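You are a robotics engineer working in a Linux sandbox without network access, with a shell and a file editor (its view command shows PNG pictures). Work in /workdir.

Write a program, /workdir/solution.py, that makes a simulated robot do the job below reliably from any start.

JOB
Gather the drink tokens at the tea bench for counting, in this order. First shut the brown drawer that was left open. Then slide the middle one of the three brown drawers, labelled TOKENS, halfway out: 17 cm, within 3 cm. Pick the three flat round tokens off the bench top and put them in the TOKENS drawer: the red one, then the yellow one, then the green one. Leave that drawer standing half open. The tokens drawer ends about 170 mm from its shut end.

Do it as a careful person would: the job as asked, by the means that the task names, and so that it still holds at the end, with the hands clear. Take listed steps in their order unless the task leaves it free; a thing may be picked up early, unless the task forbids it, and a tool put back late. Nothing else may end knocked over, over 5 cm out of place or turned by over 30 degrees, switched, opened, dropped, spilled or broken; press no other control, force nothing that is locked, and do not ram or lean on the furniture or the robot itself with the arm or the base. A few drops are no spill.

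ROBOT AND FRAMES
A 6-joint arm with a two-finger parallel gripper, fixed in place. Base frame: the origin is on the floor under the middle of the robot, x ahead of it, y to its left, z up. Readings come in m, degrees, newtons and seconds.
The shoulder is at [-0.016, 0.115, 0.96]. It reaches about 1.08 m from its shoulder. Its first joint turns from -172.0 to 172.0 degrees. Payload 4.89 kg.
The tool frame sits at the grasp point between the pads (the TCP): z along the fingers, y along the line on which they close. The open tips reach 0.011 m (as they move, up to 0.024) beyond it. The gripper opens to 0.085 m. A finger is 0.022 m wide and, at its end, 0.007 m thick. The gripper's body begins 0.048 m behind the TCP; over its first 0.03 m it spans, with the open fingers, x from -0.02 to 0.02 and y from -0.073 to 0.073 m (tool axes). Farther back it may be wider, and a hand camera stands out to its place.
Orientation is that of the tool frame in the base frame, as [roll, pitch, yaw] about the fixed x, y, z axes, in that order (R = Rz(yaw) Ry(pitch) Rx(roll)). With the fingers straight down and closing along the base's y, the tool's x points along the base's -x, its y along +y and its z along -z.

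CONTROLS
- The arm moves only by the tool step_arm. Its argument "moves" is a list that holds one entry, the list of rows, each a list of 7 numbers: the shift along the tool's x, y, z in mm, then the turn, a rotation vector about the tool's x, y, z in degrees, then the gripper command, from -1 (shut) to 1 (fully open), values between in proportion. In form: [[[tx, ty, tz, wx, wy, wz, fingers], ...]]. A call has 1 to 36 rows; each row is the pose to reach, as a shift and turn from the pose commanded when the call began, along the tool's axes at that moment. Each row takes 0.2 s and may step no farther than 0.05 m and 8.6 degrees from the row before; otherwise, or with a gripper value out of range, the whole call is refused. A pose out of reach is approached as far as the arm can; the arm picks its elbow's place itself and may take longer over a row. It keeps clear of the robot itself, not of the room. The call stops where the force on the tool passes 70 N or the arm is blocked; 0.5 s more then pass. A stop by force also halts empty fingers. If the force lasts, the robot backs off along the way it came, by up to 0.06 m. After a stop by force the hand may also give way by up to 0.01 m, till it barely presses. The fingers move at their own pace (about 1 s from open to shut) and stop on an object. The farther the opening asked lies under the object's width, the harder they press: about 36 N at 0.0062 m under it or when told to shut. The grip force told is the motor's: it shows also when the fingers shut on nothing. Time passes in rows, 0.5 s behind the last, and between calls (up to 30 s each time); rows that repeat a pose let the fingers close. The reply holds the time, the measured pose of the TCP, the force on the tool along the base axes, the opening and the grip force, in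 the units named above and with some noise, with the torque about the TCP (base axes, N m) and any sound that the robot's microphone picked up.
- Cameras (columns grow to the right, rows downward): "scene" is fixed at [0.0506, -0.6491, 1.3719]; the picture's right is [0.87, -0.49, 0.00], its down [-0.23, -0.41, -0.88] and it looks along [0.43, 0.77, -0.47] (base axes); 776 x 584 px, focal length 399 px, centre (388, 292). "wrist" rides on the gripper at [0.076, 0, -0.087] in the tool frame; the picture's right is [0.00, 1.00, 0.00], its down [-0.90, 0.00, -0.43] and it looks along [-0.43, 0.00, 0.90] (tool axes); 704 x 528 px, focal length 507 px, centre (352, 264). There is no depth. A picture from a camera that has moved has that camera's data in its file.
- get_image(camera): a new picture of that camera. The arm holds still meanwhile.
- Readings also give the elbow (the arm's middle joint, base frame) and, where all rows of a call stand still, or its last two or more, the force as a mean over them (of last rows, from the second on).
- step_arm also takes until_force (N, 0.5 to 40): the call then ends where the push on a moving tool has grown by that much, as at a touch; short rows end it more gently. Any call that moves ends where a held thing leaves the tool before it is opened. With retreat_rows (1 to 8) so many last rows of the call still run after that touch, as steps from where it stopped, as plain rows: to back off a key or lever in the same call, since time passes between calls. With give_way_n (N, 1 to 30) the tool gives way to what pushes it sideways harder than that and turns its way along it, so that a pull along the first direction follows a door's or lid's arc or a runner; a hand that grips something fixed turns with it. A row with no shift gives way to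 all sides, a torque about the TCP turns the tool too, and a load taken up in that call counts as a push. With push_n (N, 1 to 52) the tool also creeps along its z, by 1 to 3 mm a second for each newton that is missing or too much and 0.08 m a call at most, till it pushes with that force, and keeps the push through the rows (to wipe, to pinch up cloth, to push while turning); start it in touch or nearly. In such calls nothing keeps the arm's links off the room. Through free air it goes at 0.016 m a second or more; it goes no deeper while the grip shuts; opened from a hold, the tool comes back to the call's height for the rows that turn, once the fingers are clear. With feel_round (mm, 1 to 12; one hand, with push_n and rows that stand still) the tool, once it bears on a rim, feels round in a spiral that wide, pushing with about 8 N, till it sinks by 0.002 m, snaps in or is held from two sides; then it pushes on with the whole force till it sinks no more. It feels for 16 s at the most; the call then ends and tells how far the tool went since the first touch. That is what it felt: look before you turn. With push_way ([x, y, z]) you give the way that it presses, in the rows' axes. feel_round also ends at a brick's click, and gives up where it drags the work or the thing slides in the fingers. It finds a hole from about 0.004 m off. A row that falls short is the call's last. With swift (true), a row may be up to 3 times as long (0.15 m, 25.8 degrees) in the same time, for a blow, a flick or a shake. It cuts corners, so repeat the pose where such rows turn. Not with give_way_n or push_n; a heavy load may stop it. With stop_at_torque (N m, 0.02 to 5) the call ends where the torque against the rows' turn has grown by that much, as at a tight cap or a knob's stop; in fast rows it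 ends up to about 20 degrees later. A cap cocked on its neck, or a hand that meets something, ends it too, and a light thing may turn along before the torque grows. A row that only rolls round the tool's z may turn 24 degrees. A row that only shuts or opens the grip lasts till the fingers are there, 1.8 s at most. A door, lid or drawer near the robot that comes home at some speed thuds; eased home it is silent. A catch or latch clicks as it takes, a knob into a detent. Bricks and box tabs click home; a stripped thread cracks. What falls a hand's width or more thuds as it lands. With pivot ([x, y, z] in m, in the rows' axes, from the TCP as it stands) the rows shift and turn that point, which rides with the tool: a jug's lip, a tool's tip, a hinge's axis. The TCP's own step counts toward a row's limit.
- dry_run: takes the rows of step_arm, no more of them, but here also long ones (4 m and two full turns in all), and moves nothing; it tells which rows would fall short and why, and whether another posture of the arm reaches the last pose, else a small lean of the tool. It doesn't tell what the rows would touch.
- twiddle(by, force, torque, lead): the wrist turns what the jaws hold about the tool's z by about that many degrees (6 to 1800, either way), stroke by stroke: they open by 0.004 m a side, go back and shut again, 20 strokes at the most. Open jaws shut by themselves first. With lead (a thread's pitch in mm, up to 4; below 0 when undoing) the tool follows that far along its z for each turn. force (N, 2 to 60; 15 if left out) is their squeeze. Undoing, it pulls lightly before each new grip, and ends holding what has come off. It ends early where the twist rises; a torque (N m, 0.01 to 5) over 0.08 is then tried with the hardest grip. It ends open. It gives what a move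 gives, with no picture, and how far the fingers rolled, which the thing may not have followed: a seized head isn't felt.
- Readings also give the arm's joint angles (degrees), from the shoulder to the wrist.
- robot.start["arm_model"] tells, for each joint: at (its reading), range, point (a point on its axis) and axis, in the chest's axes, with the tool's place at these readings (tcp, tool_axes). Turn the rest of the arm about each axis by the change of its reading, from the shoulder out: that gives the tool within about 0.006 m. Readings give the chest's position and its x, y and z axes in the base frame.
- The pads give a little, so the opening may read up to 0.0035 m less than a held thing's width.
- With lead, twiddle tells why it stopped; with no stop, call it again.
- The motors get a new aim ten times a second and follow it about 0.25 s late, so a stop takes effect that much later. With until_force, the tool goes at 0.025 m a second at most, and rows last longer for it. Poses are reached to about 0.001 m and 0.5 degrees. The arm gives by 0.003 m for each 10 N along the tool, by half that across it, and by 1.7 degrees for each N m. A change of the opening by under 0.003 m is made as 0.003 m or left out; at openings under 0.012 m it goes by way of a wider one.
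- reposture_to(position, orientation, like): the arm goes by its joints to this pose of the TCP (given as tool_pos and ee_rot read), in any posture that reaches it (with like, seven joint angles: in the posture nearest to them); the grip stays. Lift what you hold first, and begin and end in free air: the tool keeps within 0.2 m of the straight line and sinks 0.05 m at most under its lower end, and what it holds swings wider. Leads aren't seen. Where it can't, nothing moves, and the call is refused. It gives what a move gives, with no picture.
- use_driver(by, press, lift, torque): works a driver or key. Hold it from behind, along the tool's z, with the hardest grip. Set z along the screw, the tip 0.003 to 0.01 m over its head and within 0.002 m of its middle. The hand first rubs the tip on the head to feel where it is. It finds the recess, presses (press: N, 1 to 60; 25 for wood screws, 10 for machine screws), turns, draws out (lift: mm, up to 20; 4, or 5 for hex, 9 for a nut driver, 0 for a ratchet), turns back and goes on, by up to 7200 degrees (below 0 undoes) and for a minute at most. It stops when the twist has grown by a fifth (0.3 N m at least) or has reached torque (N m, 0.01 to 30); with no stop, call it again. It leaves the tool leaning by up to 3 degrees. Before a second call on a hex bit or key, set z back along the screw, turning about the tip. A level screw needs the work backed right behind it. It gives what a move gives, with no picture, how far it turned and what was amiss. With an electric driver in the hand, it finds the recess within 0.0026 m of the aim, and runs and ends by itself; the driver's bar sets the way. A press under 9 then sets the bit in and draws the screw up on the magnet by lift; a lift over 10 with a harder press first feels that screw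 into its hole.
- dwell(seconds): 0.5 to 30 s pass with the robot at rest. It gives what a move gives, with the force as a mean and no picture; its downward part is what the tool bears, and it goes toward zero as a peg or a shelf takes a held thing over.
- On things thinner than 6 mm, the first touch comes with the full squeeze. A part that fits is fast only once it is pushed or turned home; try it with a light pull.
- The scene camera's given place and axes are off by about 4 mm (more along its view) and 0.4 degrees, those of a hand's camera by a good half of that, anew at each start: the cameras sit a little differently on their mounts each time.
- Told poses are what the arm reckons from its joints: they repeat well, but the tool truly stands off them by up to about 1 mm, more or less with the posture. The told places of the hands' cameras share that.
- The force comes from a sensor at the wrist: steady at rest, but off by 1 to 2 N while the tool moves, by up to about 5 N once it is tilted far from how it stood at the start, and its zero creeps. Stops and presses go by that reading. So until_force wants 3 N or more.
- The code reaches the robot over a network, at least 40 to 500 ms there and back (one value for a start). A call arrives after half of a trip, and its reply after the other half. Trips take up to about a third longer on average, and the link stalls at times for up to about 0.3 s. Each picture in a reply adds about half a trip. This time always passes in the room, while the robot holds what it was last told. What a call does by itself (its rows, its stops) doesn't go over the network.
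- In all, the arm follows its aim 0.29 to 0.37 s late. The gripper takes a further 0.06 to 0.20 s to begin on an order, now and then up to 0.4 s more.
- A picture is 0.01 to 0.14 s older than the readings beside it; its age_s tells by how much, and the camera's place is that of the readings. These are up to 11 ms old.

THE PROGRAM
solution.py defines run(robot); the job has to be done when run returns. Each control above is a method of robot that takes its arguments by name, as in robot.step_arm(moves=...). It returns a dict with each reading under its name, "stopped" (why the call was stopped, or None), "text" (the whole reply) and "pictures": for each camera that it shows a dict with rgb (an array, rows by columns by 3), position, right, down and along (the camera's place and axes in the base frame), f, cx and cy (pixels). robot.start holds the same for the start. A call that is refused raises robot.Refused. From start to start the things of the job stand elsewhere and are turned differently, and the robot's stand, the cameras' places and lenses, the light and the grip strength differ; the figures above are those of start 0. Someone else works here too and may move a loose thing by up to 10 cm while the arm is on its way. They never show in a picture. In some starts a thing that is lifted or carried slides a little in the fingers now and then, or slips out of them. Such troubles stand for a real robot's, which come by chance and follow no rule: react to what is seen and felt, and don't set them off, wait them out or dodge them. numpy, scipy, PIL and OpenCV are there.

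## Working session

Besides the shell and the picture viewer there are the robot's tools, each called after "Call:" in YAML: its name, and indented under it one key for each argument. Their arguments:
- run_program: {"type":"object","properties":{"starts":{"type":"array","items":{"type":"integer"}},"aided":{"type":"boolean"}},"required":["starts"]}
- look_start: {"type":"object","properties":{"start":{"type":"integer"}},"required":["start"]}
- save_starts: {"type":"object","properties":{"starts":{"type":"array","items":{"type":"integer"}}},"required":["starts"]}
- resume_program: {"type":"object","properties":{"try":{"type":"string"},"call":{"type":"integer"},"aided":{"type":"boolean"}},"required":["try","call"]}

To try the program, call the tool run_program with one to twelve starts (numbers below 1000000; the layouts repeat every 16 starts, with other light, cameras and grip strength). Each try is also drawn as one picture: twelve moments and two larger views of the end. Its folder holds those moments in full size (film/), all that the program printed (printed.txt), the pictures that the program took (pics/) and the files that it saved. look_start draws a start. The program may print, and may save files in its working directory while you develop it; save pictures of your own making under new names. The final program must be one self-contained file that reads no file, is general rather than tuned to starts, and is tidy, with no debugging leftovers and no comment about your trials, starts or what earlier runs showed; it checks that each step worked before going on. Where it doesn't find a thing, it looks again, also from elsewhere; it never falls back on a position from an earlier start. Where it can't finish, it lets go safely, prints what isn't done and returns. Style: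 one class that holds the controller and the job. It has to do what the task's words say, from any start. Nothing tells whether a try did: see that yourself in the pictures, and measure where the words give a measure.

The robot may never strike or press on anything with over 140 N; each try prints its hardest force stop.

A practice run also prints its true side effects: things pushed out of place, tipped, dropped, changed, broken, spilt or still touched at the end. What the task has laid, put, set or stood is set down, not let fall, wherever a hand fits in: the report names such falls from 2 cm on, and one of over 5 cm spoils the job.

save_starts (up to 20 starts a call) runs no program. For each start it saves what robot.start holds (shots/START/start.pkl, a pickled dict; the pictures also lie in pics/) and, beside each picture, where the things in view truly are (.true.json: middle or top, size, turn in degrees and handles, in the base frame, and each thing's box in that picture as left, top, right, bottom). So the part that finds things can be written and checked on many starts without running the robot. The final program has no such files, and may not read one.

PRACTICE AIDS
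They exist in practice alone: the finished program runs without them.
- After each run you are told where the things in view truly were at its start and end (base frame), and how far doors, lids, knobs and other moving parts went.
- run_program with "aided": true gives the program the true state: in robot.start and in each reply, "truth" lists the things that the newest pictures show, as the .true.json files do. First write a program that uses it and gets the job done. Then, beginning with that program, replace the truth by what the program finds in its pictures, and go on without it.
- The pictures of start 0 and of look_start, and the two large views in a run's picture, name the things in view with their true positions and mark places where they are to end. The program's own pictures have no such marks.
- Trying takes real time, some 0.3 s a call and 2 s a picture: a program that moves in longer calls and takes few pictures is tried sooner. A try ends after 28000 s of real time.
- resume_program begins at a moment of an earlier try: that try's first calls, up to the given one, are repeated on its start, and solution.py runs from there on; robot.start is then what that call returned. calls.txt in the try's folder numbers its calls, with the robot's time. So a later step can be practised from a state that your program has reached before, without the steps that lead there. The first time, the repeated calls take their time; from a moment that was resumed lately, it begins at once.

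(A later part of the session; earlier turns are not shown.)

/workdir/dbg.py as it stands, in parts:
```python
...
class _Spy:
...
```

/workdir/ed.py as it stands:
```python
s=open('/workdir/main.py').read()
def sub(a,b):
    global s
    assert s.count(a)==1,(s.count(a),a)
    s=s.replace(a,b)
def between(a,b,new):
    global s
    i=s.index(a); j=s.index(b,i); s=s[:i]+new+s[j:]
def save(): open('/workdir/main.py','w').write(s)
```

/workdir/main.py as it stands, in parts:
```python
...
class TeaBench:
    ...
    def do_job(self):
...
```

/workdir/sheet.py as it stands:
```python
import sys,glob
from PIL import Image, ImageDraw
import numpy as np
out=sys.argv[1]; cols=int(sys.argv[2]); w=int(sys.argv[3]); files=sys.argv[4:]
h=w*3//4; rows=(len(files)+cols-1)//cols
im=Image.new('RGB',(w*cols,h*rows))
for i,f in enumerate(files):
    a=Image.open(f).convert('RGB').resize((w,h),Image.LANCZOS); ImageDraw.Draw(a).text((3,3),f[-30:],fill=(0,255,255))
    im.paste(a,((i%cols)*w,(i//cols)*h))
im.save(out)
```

```bash
cd /workdir; cat > force2.py <<'E'


class Forced(Logged):
    """Practice only: makes the slot seem blocked."""
    def set_down(self, lane):
        global SLOT_PATH
        keep = SLOT_PATH
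        SLOT_PATH = keep[:2] + tuple((x + 0.03, z) for x, z in keep[2:])
        try:
            return super().set_down(lane)
        finally:
            SLOT_PATH = keep
def run(robot):
    spy = _Spy(robot); spy.job = Forced(spy); spy.job.do_job()
E
cat main.py dbg.py force2.py > solution.py; python3 -c "import solution"
```

```text
(no output)
```

Call:
run_program:
  starts: [5]
  aided: true

```text
start 5: the program ran to its end; ended at 142 s after 98 calls; force stops 0; side effects: none; picture: runs/019_start5/film.png
truly, at the start (base frame, m): spoons drawer middle [0.678, 0.271, 0.764], slid to 0.15 (shut 0.0, open 0.336); tokens drawer middle [0.828, -0.18, 0.764], slid to 0.0 (shut 0.0, open 0.336); drink token middle [0.764, 0.002, 0.922], turned 79.0 degrees; drink token middle [0.685, -0.18, 0.922], turned -8.0 degrees; drink token middle [0.674, -0.365, 0.922], turned 50.0 degrees
truly, at the end (base frame, m): spoons drawer middle [0.828, 0.271, 0.764], slid to 0.0 (shut 0.0, open 0.336); tokens drawer middle [0.64, -0.18, 0.764], slid to 0.1879 (shut 0.0, open 0.336); drink token middle [0.696, -0.082, 0.922], turned 9.0 degrees; inside of the tokens drawer top [0.686, -0.18, 0.725], turned 0.0 degrees; drink token middle [0.685, -0.18, 0.922], turned -8.0 degrees; drink token middle [0.674, -0.365, 0.922], turned 50.0 degrees; tea glass middle [0.96, -0.23, 0.966], turned 150.0 degrees; drink token middle [0.671, -0.099, 0.727], turned -118.0 degrees; drink token middle [0.671, -0.061, 0.727], turned 79.0 degrees; drink token middle [0.669, -0.166, 0.727], turned -119.0 degrees; drink token middle [0.589, -0.056, 0.727], turned 24.0 degrees; drink token middle [0.585, -0.102, 0.727], turned -178.0 degrees; drink token middle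 [0.669, -0.211, 0.727], turned 174.0 degrees; drink token middle [0.584, -0.171, 0.727], turned 1.0 degrees; coffee pot middle [1.048, -0.115, 0.978], turned -85.0 degrees; drink token middle [0.668, -0.275, 0.727], turned -22.0 degrees
truly, parts that move: spoons drawer slides from 0 (shut) to 336 (open) mm: 150 at the start, 0 to 150 on the way, 0 at the end; tokens drawer slides from 0 (shut) to 336 (open) mm: 0 at the start, 0 to 187.9 on the way, 187.9 at the end; coffee cupboard door turns from 0 (shut) to 110 (open) degrees: 0 at the start, 0 to 0 on the way, 0 at the end; tea cupboard door turns from 0 (shut) to 110 (open) degrees: 0 at the start, 0 to 0 on the way, 0 at the end
Stopped: the hand does not get down into the drawer.
Not done: put the red token in the drawer; put the yellow token in the drawer; put the green token in the drawer; draw the hand clear.
```

```bash
cd /workdir; cp main.py solution.py; tail -22 runs/019_start5/log.txt | sed -E "s/stopped in row/STOP/; s/: the force on the tool changed//; s/\{'until_force': ([0-9]+)\}/uf\1/" | cut -c1-150
```

```text
 105.5 fingers<deepen_grip<regrip 1  [45.2, 95.7, 47.5] [179.9, -0.1, -89.9] F [-0.5, 0.4, 0.4] gap 0.0101 
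 107.0 deepen_grip<regrip<stow 4  [44.6, 95.0, 27.9] [179.9, 0.0, -89.9] F [0.2, 0.2, 0.5] gap 0.0101 
 108.3 fingers<shut_on<deepen_grip 1  [44.6, 95.0, 27.9] [179.9, 0.0, -89.9] F [0.2, 0.1, 0.4] gap 0.004 
 109.1 rise<set_down<set_down 1  [44.4, 94.9, 41.2] [179.9, 0.0, -89.9] F [-0.1, 0.1, 0.2] gap 0.004 
 111.8 set_down<set_down<stow 10  [-80.2, 97.3, -59.7] [172.6, -5.4, -124.7] F [0.5, 0.5, 0.4] gap 0.004 
 113.8 set_down<set_down<stow 9 uf5 [-67.3, 97.4, -79.8] [172.6, -5.4, -124.7] F [-0.7, 0.3, 0.1] gap 0.004 STOP 4 
 115.4 climb_out<set_down<set_down 3 uf8 [-80.5, 97.4, -59.3] [172.5, -4.8, -124.6] F [0.7, 0.6, -0.1] gap 0.004 
 116.7 rise<climb_out<set_down 3  [-80.4, 97.5, 42.2] [172.5, -4.8, -124.6] F [-0.1, 0.4, 0.0] gap 0.004 
 118.4 set_down<set_down<stow 5  [-85.3, 96.9, -60.0] [172.7, -5.3, -124.6] F [0.1, 0.4, 0.6] gap 0.004 
 120.7 set_down<set_down<stow 9 uf5 [-67.1, 96.5, -86.4] [172.6, -5.3, -124.7] F [-0.9, 0.7, 0.2] gap 0.004 STOP 5 
 122.6 climb_out<set_down<set_down 4 uf8 [-84.7, 96.8, -60.1] [172.6, -5.3, -124.6] F [0.1, 0.7, 0.1] gap 0.004 
 123.9 rise<climb_out<set_down 3  [-85.5, 96.8, 42.3] [172.5, -5.0, -124.6] F [0.1, 0.2, 0.0] gap 0.004 
 125.6 set_down<set_down<stow 5  [-75.7, 96.1, -60.3] [172.6, -5.0, -124.6] F [0.0, 0.2, 0.7] gap 0.004 
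 127.2 set_down<set_down<stow 9 uf5 [-66.9, 96.6, -73.6] [172.6, -5.0, -124.7] F [-0.8, -0.2, 0.7] gap 0.004 STOP 3 
 128.6 climb_out<set_down<set_down 2 uf8 [-76.6, 96.9, -59.9] [172.6, -5.0, -124.6] F [0.9, 0.0, -0.4] gap 0.004 
 129.9 rise<climb_out<set_down 3  [-76.8, 96.9, 42.5] [172.9, -5.3, -124.6] F [0.4, 0.3, 0.2] gap 0.004 
 131.3 give_up 2 uf15 [-77.0, 96.7, 59.6] [172.9, -5.3, -124.6] F [0.5, 0.6, 0.0] gap 0.004 
 133.1 give_up 6  [45.5, 97.7, 59.7] [179.7, 0.1, -89.9] F [-0.3, 0.2, 0.2] gap 0.004 
 137.5 lay_on_bench<give_up 29 uf4 [45.4, 97.2, 27.7] [179.7, 0.1, -90.0] F [-0.2, 0.0, 0.6] gap 0.004 STOP 19
 138.4 lay_on_bench<give_up 1  [45.4, 97.1, 28.8] [179.7, 0.1, -90.0] F [0.1, 0.1, 0.5] gap 0.004 
 139.8 fingers<lay_on_bench<give_up 1  [45.5, 97.1, 28.8] [179.7, 0.1, -89.9] F [0.1, -0.1, 0.3] gap 0.0521 
 141.5 rise<give_up 5  [44.7, 97.8, 200.1] [179.8, 0.1, -89.9] F [-0.4, 0.0, 0.3] gap 0.0521 
```

```bash
cd /workdir; python3 - <<'E'
from ed import *
import ed
ed.between('        steps += [("draw the hand clear"', '        try:\n            _, y, height', '''        for done, (_, step) in enumerate(steps):
            try:
                step()
            except (RuntimeError, self.robot.Refused) as trouble:
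                print(f"Stopped: {trouble}.")
                print("Not done: " + "; ".join(name for name, _ in steps[done:]) + ".")
                break
        else:
            print(f"Done. The TOKENS drawer stands {self.opening * 1000:.0f} mm open.")
        self.withdraw()

    def withdraw(self):
        """Lift the hand clear; a token that is still held is laid back on the bench."""
''')
ed.save()
E
sed -n 58,100p main.py; cp main.py solution.py; python3 -m pyflakes solution.py 2>&1 | head; awk 'length>110' solution.py; python3 -c "import solution"
```

```text
        self.opening = 0.0
        self.opening_bias = None  # opening as felt, less opening as seen
        self.contents = None  # top view of the TOKENS drawer, one map for each colour
        self.tokens = {}  # where each token was last seen on the bench

    # ---------------------------------------------------------------- the job

    def do_job(self):
        steps = [("find the three drawers", self.find_drawers),
                 ("shut the open drawer", self.shut_open_drawer),
                 ("slide the TOKENS drawer halfway out", self.open_tokens_drawer)]
        steps += [(f"put the {colour} token in the drawer", lambda c=colour: self.stow(c))
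                  for colour in COLOURS]
        for done, (_, step) in enumerate(steps):
            try:
                step()
            except (RuntimeError, self.robot.Refused) as trouble:
                print(f"Stopped: {trouble}.")
                print("Not done: " + "; ".join(name for name, _ in steps[done:]) + ".")
                break
        else:
            print(f"Done. The TOKENS drawer stands {self.opening * 1000:.0f} mm open.")
        self.withdraw()

    def withdraw(self):
        """Lift the hand clear; a token that is still held is laid back on the bench."""
        try:
            _, y, height = self.pose()[0]
            if height < 0.06 and self.feel_along((0.06 - height) * UP, 15, stride=0.01):
                raise RuntimeError("something is in its way")
            if self.holds_token():
                self.go([([STAND_X, y, 0.06], self.downward(90))])
                self.lay_on_bench()
            self.rise(0.2)
        except (RuntimeError, self.robot.Refused) as trouble:
            print(f"The hand is not clear: {trouble}.")

    def find_drawers(self):
        """Look along the bench for three handles in a row, and set up the bench frame."""
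        rounds = (((0.37, 1.10, 20), ((0.30, 0), (0.13, 0), (-0.04, 0), (-0.21, -15), (-0.38, -15))),
                  ((0.40, 1.16, 12), ((-0.50, -20), (-0.28, -10), (-0.10, 0), (0.20, 0), (0.45, 10))))
        sightings = []
        for (x, z, lean), stations in rounds:
python3.13: No module named pyflakes
```

Call:
run_program:
  starts: [48,49,50,51,52,53,54,55,56,57,58,59]

```text
start 48: the program ran to its end; ended at 273 s after 156 calls; force stops 0; side effects: none; picture: runs/020_start48/film.png
truly, at the start (base frame, m): spoons drawer middle [0.728, 0.321, 0.764], slid to 0.15 (shut 0.0, open 0.336); tokens drawer middle [0.878, -0.13, 0.764], slid to 0.0 (shut 0.0, open 0.336); drink token middle [0.728, 0.024, 0.922], turned -49.0 degrees; drink token middle [0.778, -0.129, 0.922], turned -89.0 degrees; drink token middle [0.831, -0.313, 0.922], turned -77.0 degrees
truly, at the end (base frame, m): spoons drawer middle [0.878, 0.321, 0.764], slid to 0.0 (shut 0.0, open 0.336); tokens drawer middle [0.69, -0.13, 0.764], slid to 0.1881 (shut 0.0, open 0.336); drink token middle [0.603, -0.038, 0.727], turned 16.0 degrees; inside of the tokens drawer top [0.735, -0.13, 0.725], turned 0.0 degrees; drink token middle [0.602, -0.104, 0.727], turned 0.0 degrees; drink token middle [0.606, -0.2, 0.727], turned -2.0 degrees; drink token middle [0.635, -0.122, 0.727], turned 1.0 degrees; drink token middle [0.632, -0.16, 0.727], turned -102.0 degrees; drink token middle [0.679, -0.121, 0.727], turned -106.0 degrees; drink token middle [0.679, -0.163, 0.727], turned 139.0 degrees; drink token middle [0.638, -0.054, 0.727], turned -178.0 degrees; drink token middle [0.634, -0.228, 0.727], turned -54.0 degrees; drink token middle [0.676,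 -0.05, 0.727], turned 146.0 degrees; drink token middle [0.718, -0.116, 0.727], turned -119.0 degrees; drink token middle [0.719, -0.161, 0.727], turned 174.0 degrees; drink token middle [0.675, -0.227, 0.727], turned -104.0 degrees
truly, parts that move: spoons drawer slides from 0 (shut) to 336 (open) mm: 150 at the start, 0 to 151.5 on the way, 0 at the end; tokens drawer slides from 0 (shut) to 336 (open) mm: 0 at the start, 0 to 188.4 on the way, 188.1 at the end; coffee cupboard door turns from 0 (shut) to 110 (open) degrees: 0 at the start, 0 to 0 on the way, 0 at the end; tea cupboard door turns from 0 (shut) to 110 (open) degrees: 0 at the start, 0 to 0 on the way, 0 at the end; matches drawer slides from 0 (shut) to 336 (open) mm: 0 at the start, 0 to 0 on the way, 0 at the end
Done. The TOKENS drawer stands 188 mm open.

start 49: the program ran to its end; ended at 289 s after 154 calls; force stops 0; side effects: none; picture: runs/020_start49/film.png
truly, at the start (base frame, m): spoons drawer middle [0.678, 0.221, 0.764], slid to 0.15 (shut 0.0, open 0.336); tokens drawer middle [0.828, -0.23, 0.764], slid to 0.0 (shut 0.0, open 0.336); drink token middle [0.718, -0.044, 0.922], turned -25.0 degrees; drink token middle [0.778, -0.183, 0.922], turned -79.0 degrees; drink token middle [0.668, -0.385, 0.922], turned -122.0 degrees
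truly, at the end (base frame, m): spoons drawer middle [0.828, 0.221, 0.764], slid to 0.0 (shut 0.0, open 0.336); tokens drawer middle [0.64, -0.23, 0.764], slid to 0.1877 (shut 0.0, open 0.336); drink token middle [0.552, -0.135, 0.727], turned 35.0 degrees; inside of the tokens drawer top [0.686, -0.23, 0.725], turned 0.0 degrees; drink token middle [0.551, -0.2, 0.727], turned -2.0 degrees; drink token middle [0.551, -0.309, 0.727], turned -23.0 degrees; drink token middle [0.584, -0.221, 0.727], turned 1.0 degrees; drink token middle [0.583, -0.26, 0.727], turned -102.0 degrees; drink token middle [0.629, -0.221, 0.727], turned -106.0 degrees; drink token middle [0.629, -0.263, 0.727], turned 139.0 degrees; drink token middle [0.587, -0.154, 0.727], turned -179.0 degrees; drink token middle [0.583, -0.327, 0.727], turned -54.0 degrees; drink token middle [0.627, -0.15, 0.727], turned 146.0 degrees; drink token middle [0.669, -0.216, 0.727], turned -119.0 degrees; drink token middle [0.669, -0.261, 0.727], turned 174.0 degrees; drink token middle [0.626, -0.327, 0.727], turned -104.0 degrees
truly, parts that move: spoons drawer slides from 0 (shut) to 336 (open) mm: 150 at the start, -0 to 150 on the way, 0 at the end; tokens drawer slides from 0 (shut) to 336 (open) mm: 0 at the start, 0 to 188.1 on the way, 187.7 at the end; coffee cupboard door turns from 0 (shut) to 110 (open) degrees: 0 at the start, 0 to 0 on the way, 0 at the end; tea cupboard door turns from 0 (shut) to 110 (open) degrees: 0 at the start, 0 to 0 on the way, 0 at the end; matches drawer slides from 0 (shut) to 336 (open) mm: 0 at the start, 0 to 0 on the way, 0 at the end
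Done. The TOKENS drawer stands 188 mm open.

start 50: the program ran to its end; ended at 277 s after 157 calls; force stops 0; side effects: none; picture: runs/020_start50/film.png
truly, at the start (base frame, m): spoons drawer middle [0.678, 0.221, 0.764], slid to 0.15 (shut 0.0, open 0.336); tokens drawer middle [0.828, -0.23, 0.764], slid to 0.0 (shut 0.0, open 0.336); drink token middle [0.692, -0.014, 0.922], turned -121.0 degrees; drink token middle [0.725, -0.208, 0.922], turned 87.0 degrees; drink token middle [0.668, -0.367, 0.922], turned 96.0 degrees; teaspoon middle [0.653, 0.155, 0.729], turned -3.0 degrees; teaspoon middle [0.652, 0.195, 0.729], turned -3.0 degrees; teaspoon middle [0.656, 0.114, 0.729], turned 4.0 degrees; teaspoon middle [0.652, 0.239, 0.729], turned -1.0 degrees; teaspoon middle [0.655, 0.069, 0.729], turned -1.0 degrees; teaspoon middle [0.656, 0.283, 0.729], turned 0.0 degrees; teaspoon middle [0.655, 0.323, 0.729], turned -2.0 degrees; teaspoon middle [0.654, 0.366, 0.729], turned 5.0 degrees
truly, at the end (base frame, m): spoons drawer middle [0.828, 0.221, 0.764], slid to 0.0 (shut 0.0, open 0.336); tokens drawer middle [0.641, -0.23, 0.764], slid to 0.1872 (shut 0.0, open 0.336); drink token middle [0.553, -0.136, 0.727], turned -58.0 degrees; inside of the tokens drawer top [0.686, -0.23, 0.725], turned 0.0 degrees; drink token middle [0.558, -0.206, 0.727], turned -6.0 degrees; drink token middle [0.553, -0.308, 0.727], turned -179.0 degrees; drink token middle [0.586, -0.222, 0.727], turned 1.0 degrees; drink token middle [0.583, -0.26, 0.727], turned -102.0 degrees; drink token middle [0.63, -0.221, 0.727], turned -106.0 degrees; drink token middle [0.629, -0.263, 0.727], turned 139.0 degrees; drink token middle [0.588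, -0.154, 0.727], turned -178.0 degrees; drink token middle [0.585, -0.328, 0.727], turned -54.0 degrees; drink token middle [0.627, -0.15, 0.727], turned 146.0 degrees; drink token middle [0.669, -0.216, 0.727], turned -119.0 degrees; drink token middle [0.67, -0.261, 0.727], turned 174.0 degrees; drink token middle [0.626, -0.327, 0.727], turned -104.0 degrees
truly, parts that move: spoons drawer slides from 0 (shut) to 336 (open) mm: 150 at the start, -0 to 150.3 on the way, 0 at the end; tokens drawer slides from 0 (shut) to 336 (open) mm: 0 at the start, 0 to 187.4 on the way, 187.2 at the end; coffee cupboard door turns from 0 (shut) to 110 (open) degrees: 0 at the start, 0 to 0 on the way, 0 at the end; tea cupboard door turns from 0 (shut) to 110 (open) degrees: 0 at the start, 0 to 0 on the way, 0 at the end; matches drawer slides from 0 (shut) to 336 (open) mm: 0 at the start, 0 to 0 on the way, 0 at the end
Done. The TOKENS drawer stands 187 mm open.

start 51: the program ran to its end; ended at 280 s after 154 calls; force stops 0; side effects: none; picture: runs/020_start51/film.png
truly, at the start (base frame, m): spoons drawer middle [0.678, 0.271, 0.764], slid to 0.15 (shut 0.0, open 0.336); tokens drawer middle [0.828, -0.18, 0.764], slid to 0.0 (shut 0.0, open 0.336); drink token middle [0.677, 0.015, 0.922], turned 85.0 degrees; drink token middle [0.684, -0.163, 0.922], turned -175.0 degrees; drink token middle [0.756, -0.295, 0.922], turned -19.0 degrees; tea glass middle [0.96, -0.23, 0.966], turned 150.0 degrees
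truly, at the end (base frame, m): spoons drawer middle [0.828, 0.271, 0.764], slid to -0.0 (shut 0.0, open 0.336); tokens drawer middle [0.641, -0.18, 0.764], slid to 0.1868 (shut 0.0, open 0.336); drink token middle [0.556, -0.076, 0.727], turned 125.0 degrees; inside of the tokens drawer top [0.687, -0.18, 0.725], turned 0.0 degrees; drink token middle [0.552, -0.146, 0.727], turned -92.0 degrees; drink token middle [0.553, -0.253, 0.727], turned 72.0 degrees; drink token middle [0.585, -0.171, 0.727], turned 1.0 degrees; drink token middle [0.584, -0.21, 0.727], turned -102.0 degrees; drink token middle [0.63, -0.171, 0.727], turned -106.0 degrees; drink token middle [0.63, -0.213, 0.727], turned 139.0 degrees; drink token middle [0.586, -0.102, 0.727], turned -178.0 degrees; drink token middle [0.584, -0.277, 0.727], turned -54.0 degrees; drink token middle [0.628, -0.1, 0.727], turned 146.0 degrees; drink token middle [0.67, -0.166, 0.727], turned -119.0 degrees; drink token middle [0.67, -0.211, 0.727], turned 174.0 degrees; drink token middle [0.627, -0.277, 0.727], turned -104.0 degrees
truly, parts that move: spoons drawer slides from 0 (shut) to 336 (open) mm: 150 at the start, -0 to 150 on the way, -0 at the end; tokens drawer slides from 0 (shut) to 336 (open) mm: 0 at the start, 0 to 187.1 on the way, 186.8 at the end; coffee cupboard door turns from 0 (shut) to 110 (open) degrees: 0 at the start, 0 to 0 on the way, 0 at the end; tea cupboard door turns from 0 (shut) to 110 (open) degrees: 0 at the start, 0 to 0 on the way, 0 at the end; matches drawer slides from 0 (shut) to 336 (open) mm: 0 at the start, 0 to 0 on the way, 0 at the end
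Done. The TOKENS drawer stands 188 mm open.

start 52: the program ran to its end; ended at 255 s after 155 calls; force stops 0; side effects: none; picture: runs/020_start52/film.png
truly, at the start (base frame, m): spoons drawer middle [0.728, 0.221, 0.764], slid to 0.15 (shut 0.0, open 0.336); tokens drawer middle [0.878, -0.23, 0.764], slid to 0.0 (shut 0.0, open 0.336); drink token middle [0.825, -0.034, 0.922], turned -137.0 degrees; drink token middle [0.766, -0.23, 0.922], turned 175.0 degrees; drink token middle [0.801, -0.45, 0.922], turned -104.0 degrees
truly, at the end (base frame, m): spoons drawer middle [0.878, 0.221, 0.764], slid to 0.0001 (shut 0.0, open 0.336); tokens drawer middle [0.689, -0.23, 0.764], slid to 0.189 (shut 0.0, open 0.336); drink token middle [0.606, -0.133, 0.727], turned -73.0 degrees; inside of the tokens drawer top [0.734, -0.23, 0.725], turned 0.0 degrees; drink token middle [0.601, -0.195, 0.727], turned -107.0 degrees; drink token middle [0.609, -0.296, 0.727], turned -36.0 degrees; drink token middle [0.634, -0.222, 0.727], turned 1.0 degrees; drink token middle [0.632, -0.26, 0.727], turned -102.0 degrees; drink token middle [0.678, -0.221, 0.727], turned -106.0 degrees; drink token middle [0.678, -0.263, 0.727], turned 139.0 degrees; drink token middle [0.636, -0.154, 0.727], turned -178.0 degrees; drink token middle [0.632, -0.328, 0.727], turned -54.0 degrees; drink token middle [0.676, -0.15, 0.727], turned 146.0 degrees; drink token middle [0.718, -0.216, 0.727], turned -119.0 degrees; drink token middle [0.718, -0.261, 0.727], turned 174.0 degrees; drink token middle [0.675, -0.327, 0.727], turned -104.0 degrees
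truly, parts that move: spoons drawer slides from 0 (shut) to 336 (open) mm: 150 at the start, 0.1 to 150.3 on the way, 0.1 at the end; tokens drawer slides from 0 (shut) to 336 (open) mm: 0 at the start, 0 to 189.1 on the way, 189 at the end; coffee cupboard door turns from 0 (shut) to 110 (open) degrees: 0 at the start, 0 to 0 on the way, 0 at the end; tea cupboard door turns from 0 (shut) to 110 (open) degrees: 0 at the start, 0 to 0 on the way, 0 at the end; matches drawer slides from 0 (shut) to 336 (open) mm: 0 at the start, 0 to 0 on the way, 0 at the end
Done. The TOKENS drawer stands 189 mm open.

start 53: the program ran to its end; ended at 296 s after 155 calls; force stops 0; side effects: none; picture: runs/020_start53/film.png
truly, at the start (base frame, m): spoons drawer middle [0.678, 0.271, 0.764], slid to 0.15 (shut 0.0, open 0.336); tokens drawer middle [0.828, -0.18, 0.764], slid to 0.0 (shut 0.0, open 0.336); drink token middle [0.764, 0.002, 0.922], turned 79.0 degrees; drink token middle [0.685, -0.18, 0.922], turned -8.0 degrees; drink token middle [0.674, -0.365, 0.922], turned 50.0 degrees
truly, at the end (base frame, m): spoons drawer middle [0.828, 0.271, 0.764], slid to 0.0 (shut 0.0, open 0.336); tokens drawer middle [0.64, -0.18, 0.764], slid to 0.1877 (shut 0.0, open 0.336); drink token middle [0.554, -0.15, 0.727], turned 145.0 degrees; inside of the tokens drawer top [0.686, -0.18, 0.725], turned 0.0 degrees; drink token middle [0.552, -0.093, 0.727], turned 86.0 degrees; drink token middle [0.55, -0.26, 0.727], turned 159.0 degrees; drink token middle [0.586, -0.172, 0.727], turned 1.0 degrees; drink token middle [0.583, -0.21, 0.727], turned -102.0 degrees; drink token middle [0.63, -0.171, 0.727], turned -106.0 degrees; drink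 token middle [0.629, -0.213, 0.727], turned 139.0 degrees; drink token middle [0.588, -0.104, 0.727], turned -178.0 degrees; drink token middle [0.585, -0.279, 0.727], turned -54.0 degrees; drink token middle [0.627, -0.1, 0.727], turned 146.0 degrees; drink token middle [0.669, -0.166, 0.727], turned -119.0 degrees; drink token middle [0.669, -0.211, 0.727], turned 174.0 degrees; drink token middle [0.626, -0.277, 0.727], turned -104.0 degrees
truly, parts that move: spoons drawer slides from 0 (shut) to 336 (open) mm: 150 at the start, -0 to 151.2 on the way, 0 at the end; tokens drawer slides from 0 (shut) to 336 (open) mm: 0 at the start, 0 to 187.9 on the way, 187.7 at the end; coffee cupboard door turns from 0 (shut) to 110 (open) degrees: 0 at the start, 0 to 0 on the way, 0 at the end; tea cupboard door turns from 0 (shut) to 110 (open) degrees: 0 at the start, 0 to 0 on the way, 0 at the end; matches drawer slides from 0 (shut) to 336 (open) mm: 0 at the start, 0 to 0 on the way, 0 at the end
Done. The TOKENS drawer stands 188 mm open.

start 54: the program ran to its end; ended at 292 s after 160 calls; force stops 0; side effects: none; picture: runs/020_start54/film.png
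truly, at the start (base frame, m): spoons drawer middle [0.778, 0.321, 0.764], slid to 0.15 (shut 0.0, open 0.336); tokens drawer middle [0.928, -0.13, 0.764], slid to 0.0 (shut 0.0, open 0.336); drink token middle [0.778, 0.024, 0.922], turned -147.0 degrees; drink token middle [0.834, -0.086, 0.922], turned 57.0 degrees; drink token middle [0.865, -0.297, 0.922], turned -67.0 degrees
truly, at the end (base frame, m): spoons drawer middle [0.928, 0.321, 0.764], slid to 0.0 (shut 0.0, open 0.336); tokens drawer middle [0.74, -0.13, 0.764], slid to 0.1877 (shut 0.0, open 0.336); drink token middle [0.66, -0.092, 0.727], turned -110.0 degrees; inside of the tokens drawer top [0.786, -0.13, 0.725], turned 0.0 degrees; drink token middle [0.656, -0.033, 0.727], turned 127.0 degrees; drink token middle [0.653, -0.203, 0.727], turned 19.0 degrees; drink token middle [0.687, -0.122, 0.727], turned 1.0 degrees; drink token middle [0.683, -0.16, 0.727], turned -102.0 degrees; drink token middle [0.73, -0.121, 0.727], turned -106.0 degrees; drink token middle [0.729, -0.163, 0.727], turned 139.0 degrees; drink token middle [0.689, -0.055, 0.727], turned -178.0 degrees; drink token middle [0.685, -0.229, 0.727], turned -54.0 degrees; drink token middle [0.727, -0.05, 0.727], turned 146.0 degrees; drink token middle [0.769, -0.116, 0.727], turned -119.0 degrees; drink token middle [0.769, -0.161, 0.727], turned 174.0 degrees; drink token middle [0.726, -0.227, 0.727], turned -104.0 degrees
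truly, parts that move: spoons drawer slides from 0 (shut) to 336 (open) mm: 150 at the start, -0 to 151 on the way, 0 at the end; tokens drawer slides from 0 (shut) to 336 (open) mm: 0 at the start, 0 to 187.9 on the way, 187.7 at the end; coffee cupboard door turns from 0 (shut) to 110 (open) degrees: 0 at the start, 0 to 0 on the way, 0 at the end; tea cupboard door turns from 0 (shut) to 110 (open) degrees: 0 at the start, 0 to 0 on the way, 0 at the end; matches drawer slides from 0 (shut) to 336 (open) mm: 0 at the start, 0 to 0 on the way, 0 at the end
Done. The TOKENS drawer stands 187 mm open.

start 55: the program ran to its end; ended at 317 s after 185 calls; force stops 0; side effects: none; picture: runs/020_start55/film.png
truly, at the start (base frame, m): spoons drawer middle [0.678, 0.271, 0.764], slid to 0.15 (shut 0.0, open 0.336); tokens drawer middle [0.828, -0.18, 0.764], slid to 0.0 (shut 0.0, open 0.336); drink token middle [0.694, 0.004, 0.922], turned 50.0 degrees; drink token middle [0.758, -0.128, 0.922], turned 40.0 degrees; drink token middle [0.707, -0.303, 0.922], turned 86.0 degrees
truly, at the end (base frame, m): spoons drawer middle [0.828, 0.271, 0.764], slid to 0.0001 (shut 0.0, open 0.336); tokens drawer middle [0.641, -0.18, 0.764], slid to 0.1866 (shut 0.0, open 0.336); drink token middle [0.551, -0.085, 0.727], turned 125.0 degrees; inside of the tokens drawer top [0.687, -0.18, 0.725], turned 0.0 degrees; drink token middle [0.551, -0.147, 0.727], turned -165.0 degrees; drink token middle [0.551, -0.257, 0.727], turned -75.0 degrees; drink token middle [0.585, -0.171, 0.727], turned 1.0 degrees; drink token middle [0.584, -0.21, 0.727], turned -102.0 degrees; drink token middle [0.631, -0.171, 0.727], turned -106.0 degrees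; drink token middle [0.63, -0.213, 0.727], turned 139.0 degrees; drink token middle [0.587, -0.103, 0.727], turned -178.0 degrees; drink token middle [0.584, -0.277, 0.727], turned -54.0 degrees; drink token middle [0.628, -0.1, 0.727], turned 146.0 degrees; drink token middle [0.67, -0.166, 0.727], turned -119.0 degrees; drink token middle [0.67, -0.211, 0.727], turned 174.0 degrees; drink token middle [0.627, -0.277, 0.727], turned -104.0 degrees
truly, parts that move: spoons drawer slides from 0 (shut) to 336 (open) mm: 150 at the start, 0.1 to 150 on the way, 0.1 at the end; tokens drawer slides from 0 (shut) to 336 (open) mm: 0 at the start, 0 to 187 on the way, 186.6 at the end; coffee cupboard door turns from 0 (shut) to 110 (open) degrees: 0 at the start, 0 to 0 on the way, 0 at the end; tea cupboard door turns from 0 (shut) to 110 (open) degrees: 0 at the start, 0 to 0 on the way, 0 at the end; matches drawer slides from 0 (shut) to 336 (open) mm: 0 at the start, 0 to 0 on the way, 0 at the end
The yellow token was lost from the fingers; looking for it again.
The green token was lost from the fingers; looking for it again.
Done. The TOKENS drawer stands 186 mm open.

start 56: the program ran to its end; ended at 276 s after 161 calls; force stops 0; side effects: none; picture: runs/020_start56/film.png
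truly, at the start (base frame, m): spoons drawer middle [0.728, 0.221, 0.764], slid to 0.15 (shut 0.0, open 0.336); tokens drawer middle [0.878, -0.23, 0.764], slid to 0.0 (shut 0.0, open 0.336); drink token middle [0.782, -0.089, 0.922], turned 46.0 degrees; drink token middle [0.787, -0.182, 0.922], turned 130.0 degrees; drink token middle [0.832, -0.418, 0.922], turned 88.0 degrees; teaspoon middle [0.702, 0.195, 0.729], turned -3.0 degrees; teaspoon middle [0.702, 0.239, 0.729], turned -1.0 degrees; teaspoon middle [0.703, 0.155, 0.729], turned -3.0 degrees; teaspoon middle [0.706, 0.283, 0.729], turned 0.0 degrees; teaspoon middle [0.706, 0.114, 0.729], turned 4.0 degrees; teaspoon middle [0.705, 0.323, 0.729], turned -2.0 degrees; teaspoon middle [0.705, 0.069, 0.729], turned -1.0 degrees; teaspoon middle [0.704, 0.366, 0.729], turned 5.0 degrees
truly, at the end (base frame, m): spoons drawer middle [0.878, 0.221, 0.764], slid to 0.0 (shut 0.0, open 0.336); tokens drawer middle [0.689, -0.23, 0.764], slid to 0.1889 (shut 0.0, open 0.336); drink token middle [0.603, -0.139, 0.727], turned 105.0 degrees; inside of the tokens drawer top [0.734, -0.23, 0.725], turned 0.0 degrees; drink token middle [0.597, -0.312, 0.727], turned -134.0 degrees; drink token middle [0.592, -0.214, 0.727], turned -115.0 degrees; drink token middle [0.635, -0.222, 0.727], turned 1.0 degrees; drink token middle [0.632, -0.26, 0.727], turned -102.0 degrees; drink token middle [0.678, -0.221, 0.727], turned -106.0 degrees; drink token middle [0.678, -0.263, 0.727], turned 139.0 degrees; drink token middle [0.639, -0.156, 0.727], turned -178.0 degrees; drink token middle [0.635, -0.33, 0.727], turned -54.0 degrees; drink token middle [0.676, -0.15, 0.727], turned 146.0 degrees; drink token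 middle [0.718, -0.216, 0.727], turned -119.0 degrees; drink token middle [0.718, -0.261, 0.727], turned 174.0 degrees; drink token middle [0.675, -0.327, 0.727], turned -104.0 degrees
truly, parts that move: spoons drawer slides from 0 (shut) to 336 (open) mm: 150 at the start, -0 to 151.1 on the way, 0 at the end; tokens drawer slides from 0 (shut) to 336 (open) mm: 0 at the start, 0 to 189.1 on the way, 188.9 at the end; coffee cupboard door turns from 0 (shut) to 110 (open) degrees: 0 at the start, 0 to 0 on the way, 0 at the end; tea cupboard door turns from 0 (shut) to 110 (open) degrees: 0 at the start, 0 to 0 on the way, 0 at the end; matches drawer slides from 0 (shut) to 336 (open) mm: 0 at the start, 0 to 0 on the way, 0 at the end
Done. The TOKENS drawer stands 188 mm open.

start 57: the program ran to its end; ended at 289 s after 179 calls; force stops 0; side effects: none; picture: runs/020_start57/film.png
truly, at the start (base frame, m): spoons drawer middle [0.778, 0.271, 0.764], slid to 0.15 (shut 0.0, open 0.336); tokens drawer middle [0.928, -0.18, 0.764], slid to 0.0 (shut 0.0, open 0.336); drink token middle [0.792, -0.014, 0.922], turned 148.0 degrees; drink token middle [0.896, -0.159, 0.922], turned -30.0 degrees; drink token middle [0.826, -0.341, 0.922], turned -180.0 degrees
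truly, at the end (base frame, m): spoons drawer middle [0.928, 0.271, 0.764], slid to -0.0 (shut 0.0, open 0.336); tokens drawer middle [0.741, -0.18, 0.764], slid to 0.1874 (shut 0.0, open 0.336); drink token middle [0.653, -0.086, 0.727], turned -147.0 degrees; inside of the tokens drawer top [0.786, -0.18, 0.725], turned 0.0 degrees; drink token middle [0.655, -0.147, 0.727], turned 37.0 degrees; drink token middle [0.652, -0.25, 0.727], turned -92.0 degrees; drink token middle [0.684, -0.171, 0.727], turned 1.0 degrees; drink token middle [0.683, -0.21, 0.727], turned -102.0 degrees; drink token middle [0.73, -0.171, 0.727], turned -106.0 degrees; drink token middle [0.729, -0.213, 0.727], turned 139.0 degrees; drink token middle [0.687, -0.104, 0.727], turned -178.0 degrees; drink token middle [0.684, -0.277, 0.727], turned -54.0 degrees; drink token middle [0.727, -0.1, 0.727], turned 146.0 degrees; drink token middle [0.769, -0.166, 0.727], turned -119.0 degrees; drink token middle [0.77, -0.211, 0.727], turned 174.0 degrees; drink token middle [0.726, -0.277, 0.727], turned -104.0 degrees
truly, parts that move: spoons drawer slides from 0 (shut) to 336 (open) mm: 150 at the start, -0 to 150 on the way, -0 at the end; tokens drawer slides from 0 (shut) to 336 (open) mm: 0 at the start, 0 to 188.1 on the way, 187.4 at the end; coffee cupboard door turns from 0 (shut) to 110 (open) degrees: 0 at the start, 0 to 0 on the way, 0 at the end; tea cupboard door turns from 0 (shut) to 110 (open) degrees: 0 at the start, 0 to 0 on the way, 0 at the end; tea plunger slides from 0 (shut) to 12 (open) mm: -0 at the start, -0 to -0 on the way, -0 at the end; matches drawer slides from 0 (shut) to 336 (open) mm: 0 at the start, 0 to 0 on the way, 0 at the end
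Done. The TOKENS drawer stands 187 mm open.

start 58: the program ran to its end; ended at 294 s after 185 calls; force stops 0; side effects: none; picture: runs/020_start58/film.png
truly, at the start (base frame, m): spoons drawer middle [0.728, 0.271, 0.764], slid to 0.15 (shut 0.0, open 0.336); tokens drawer middle [0.878, -0.18, 0.764], slid to 0.0 (shut 0.0, open 0.336); drink token middle [0.781, -0.008, 0.922], turned 177.0 degrees; drink token middle [0.796, -0.142, 0.922], turned -104.0 degrees; drink token middle [0.821, -0.373, 0.922], turned 29.0 degrees
truly, at the end (base frame, m): spoons drawer middle [0.878, 0.271, 0.764], slid to 0.0 (shut 0.0, open 0.336); tokens drawer middle [0.69, -0.18, 0.764], slid to 0.1884 (shut 0.0, open 0.336); drink token middle [0.598, -0.158, 0.727], turned -90.0 degrees; inside of the tokens drawer top [0.735, -0.18, 0.725], turned 0.0 degrees; drink token middle [0.606, -0.086, 0.727], turned -36.0 degrees; drink token middle [0.606, -0.252, 0.727], turned -110.0 degrees; drink token middle [0.635, -0.172, 0.727], turned 1.0 degrees; drink token middle [0.632, -0.21, 0.727], turned -102.0 degrees; drink token middle [0.679, -0.171, 0.727], turned -106.0 degrees; drink token middle [0.678, -0.213, 0.727], turned 139.0 degrees; drink token middle [0.637, -0.105, 0.727], turned -178.0 degrees; drink token middle [0.634, -0.278, 0.727], turned -54.0 degrees; drink token middle [0.676, -0.1, 0.727], turned 146.0 degrees; drink token middle [0.718, -0.166, 0.727], turned -119.0 degrees; drink token middle [0.719, -0.211, 0.727], turned 174.0 degrees; drink token middle [0.675, -0.277, 0.727], turned -104.0 degrees
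truly, parts that move: spoons drawer slides from 0 (shut) to 336 (open) mm: 150 at the start, -0 to 150.8 on the way, 0 at the end; tokens drawer slides from 0 (shut) to 336 (open) mm: 0 at the start, 0 to 188.6 on the way, 188.4 at the end; coffee cupboard door turns from 0 (shut) to 110 (open) degrees: 0 at the start, 0 to 0 on the way, 0 at the end; tea cupboard door turns from 0 (shut) to 110 (open) degrees: 0 at the start, 0 to 0 on the way, 0 at the end; matches drawer slides from 0 (shut) to 336 (open) mm: 0 at the start, 0 to 0 on the way, 0 at the end
The green token was lost from the fingers; looking for it again.
The green token was lost from the fingers; looking for it again.
Done. The TOKENS drawer stands 188 mm open.

start 59: the program ran to its end; ended at 292 s after 169 calls; force stops 0; side effects: none; picture: runs/020_start59/film.png
truly, at the start (base frame, m): spoons drawer middle [0.778, 0.271, 0.764], slid to 0.15 (shut 0.0, open 0.336); tokens drawer middle [0.928, -0.18, 0.764], slid to 0.0 (shut 0.0, open 0.336); drink token middle [0.841, 0.016, 0.922], turned -25.0 degrees; drink token middle [0.84, -0.19, 0.922], turned -119.0 degrees; drink token middle [0.771, -0.349, 0.922], turned 107.0 degrees
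truly, at the end (base frame, m): spoons drawer middle [0.928, 0.271, 0.764], slid to 0.0 (shut 0.0, open 0.336); tokens drawer middle [0.741, -0.18, 0.764], slid to 0.1868 (shut 0.0, open 0.336); drink token middle [0.656, -0.081, 0.727], turned 36.0 degrees; inside of the tokens drawer top [0.787, -0.18, 0.725], turned 0.0 degrees; drink token middle [0.654, -0.138, 0.727], turned 15.0 degrees; drink token middle [0.654, -0.252, 0.727], turned -160.0 degrees; drink token middle [0.685, -0.171, 0.727], turned 1.0 degrees; drink token middle [0.684, -0.21, 0.727], turned -102.0 degrees; drink token middle [0.73, -0.171, 0.727], turned -106.0 degrees; drink token middle [0.73, -0.213, 0.727], turned 139.0 degrees; drink token middle [0.688, -0.104, 0.727], turned -178.0 degrees; drink token middle [0.684, -0.277, 0.727], turned -54.0 degrees; drink token middle [0.728, -0.1, 0.727], turned 146.0 degrees; drink token middle [0.77, -0.166, 0.727], turned -119.0 degrees; drink token middle [0.77, -0.211, 0.727], turned 174.0 degrees; drink token middle [0.727, -0.277, 0.727], turned -104.0 degrees
truly, parts that move: spoons drawer slides from 0 (shut) to 336 (open) mm: 150 at the start, -0 to 150.1 on the way, 0 at the end; tokens drawer slides from 0 (shut) to 336 (open) mm: 0 at the start, 0 to 187.2 on the way, 186.8 at the end; coffee cupboard door turns from 0 (shut) to 110 (open) degrees: 0 at the start, 0 to 0 on the way, 0 at the end; tea cupboard door turns from 0 (shut) to 110 (open) degrees: 0 at the start, 0 to 0 on the way, 0 at the end; matches drawer slides from 0 (shut) to 336 (open) mm: 0 at the start, 0 to 0 on the way, 0 at the end
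The yellow token was lost from the fingers; looking for it again.
Done. The TOKENS drawer stands 186 mm open.
```

```bash
cd /workdir; python3 sheet.py /tmp/end.png 4 440 $(for s in 48 49 50 51 52 53 54 55 56 57 58 59; do ls runs/020_start$s/pics/*wrist.png | tail -1; done); grep -n -i -E "thud|left the tool|leaves|slip|lost" runs/020_start5{5,7,8,9}/calls.txt | head; head -5 runs/020_start58/calls.txt | cut -c1-200
```

```text
1 0.1 s dry_run
2 4.1 s step_arm
3 4.2 s get_image
4 5.0 s dry_run
5 6.8 s step_arm
```

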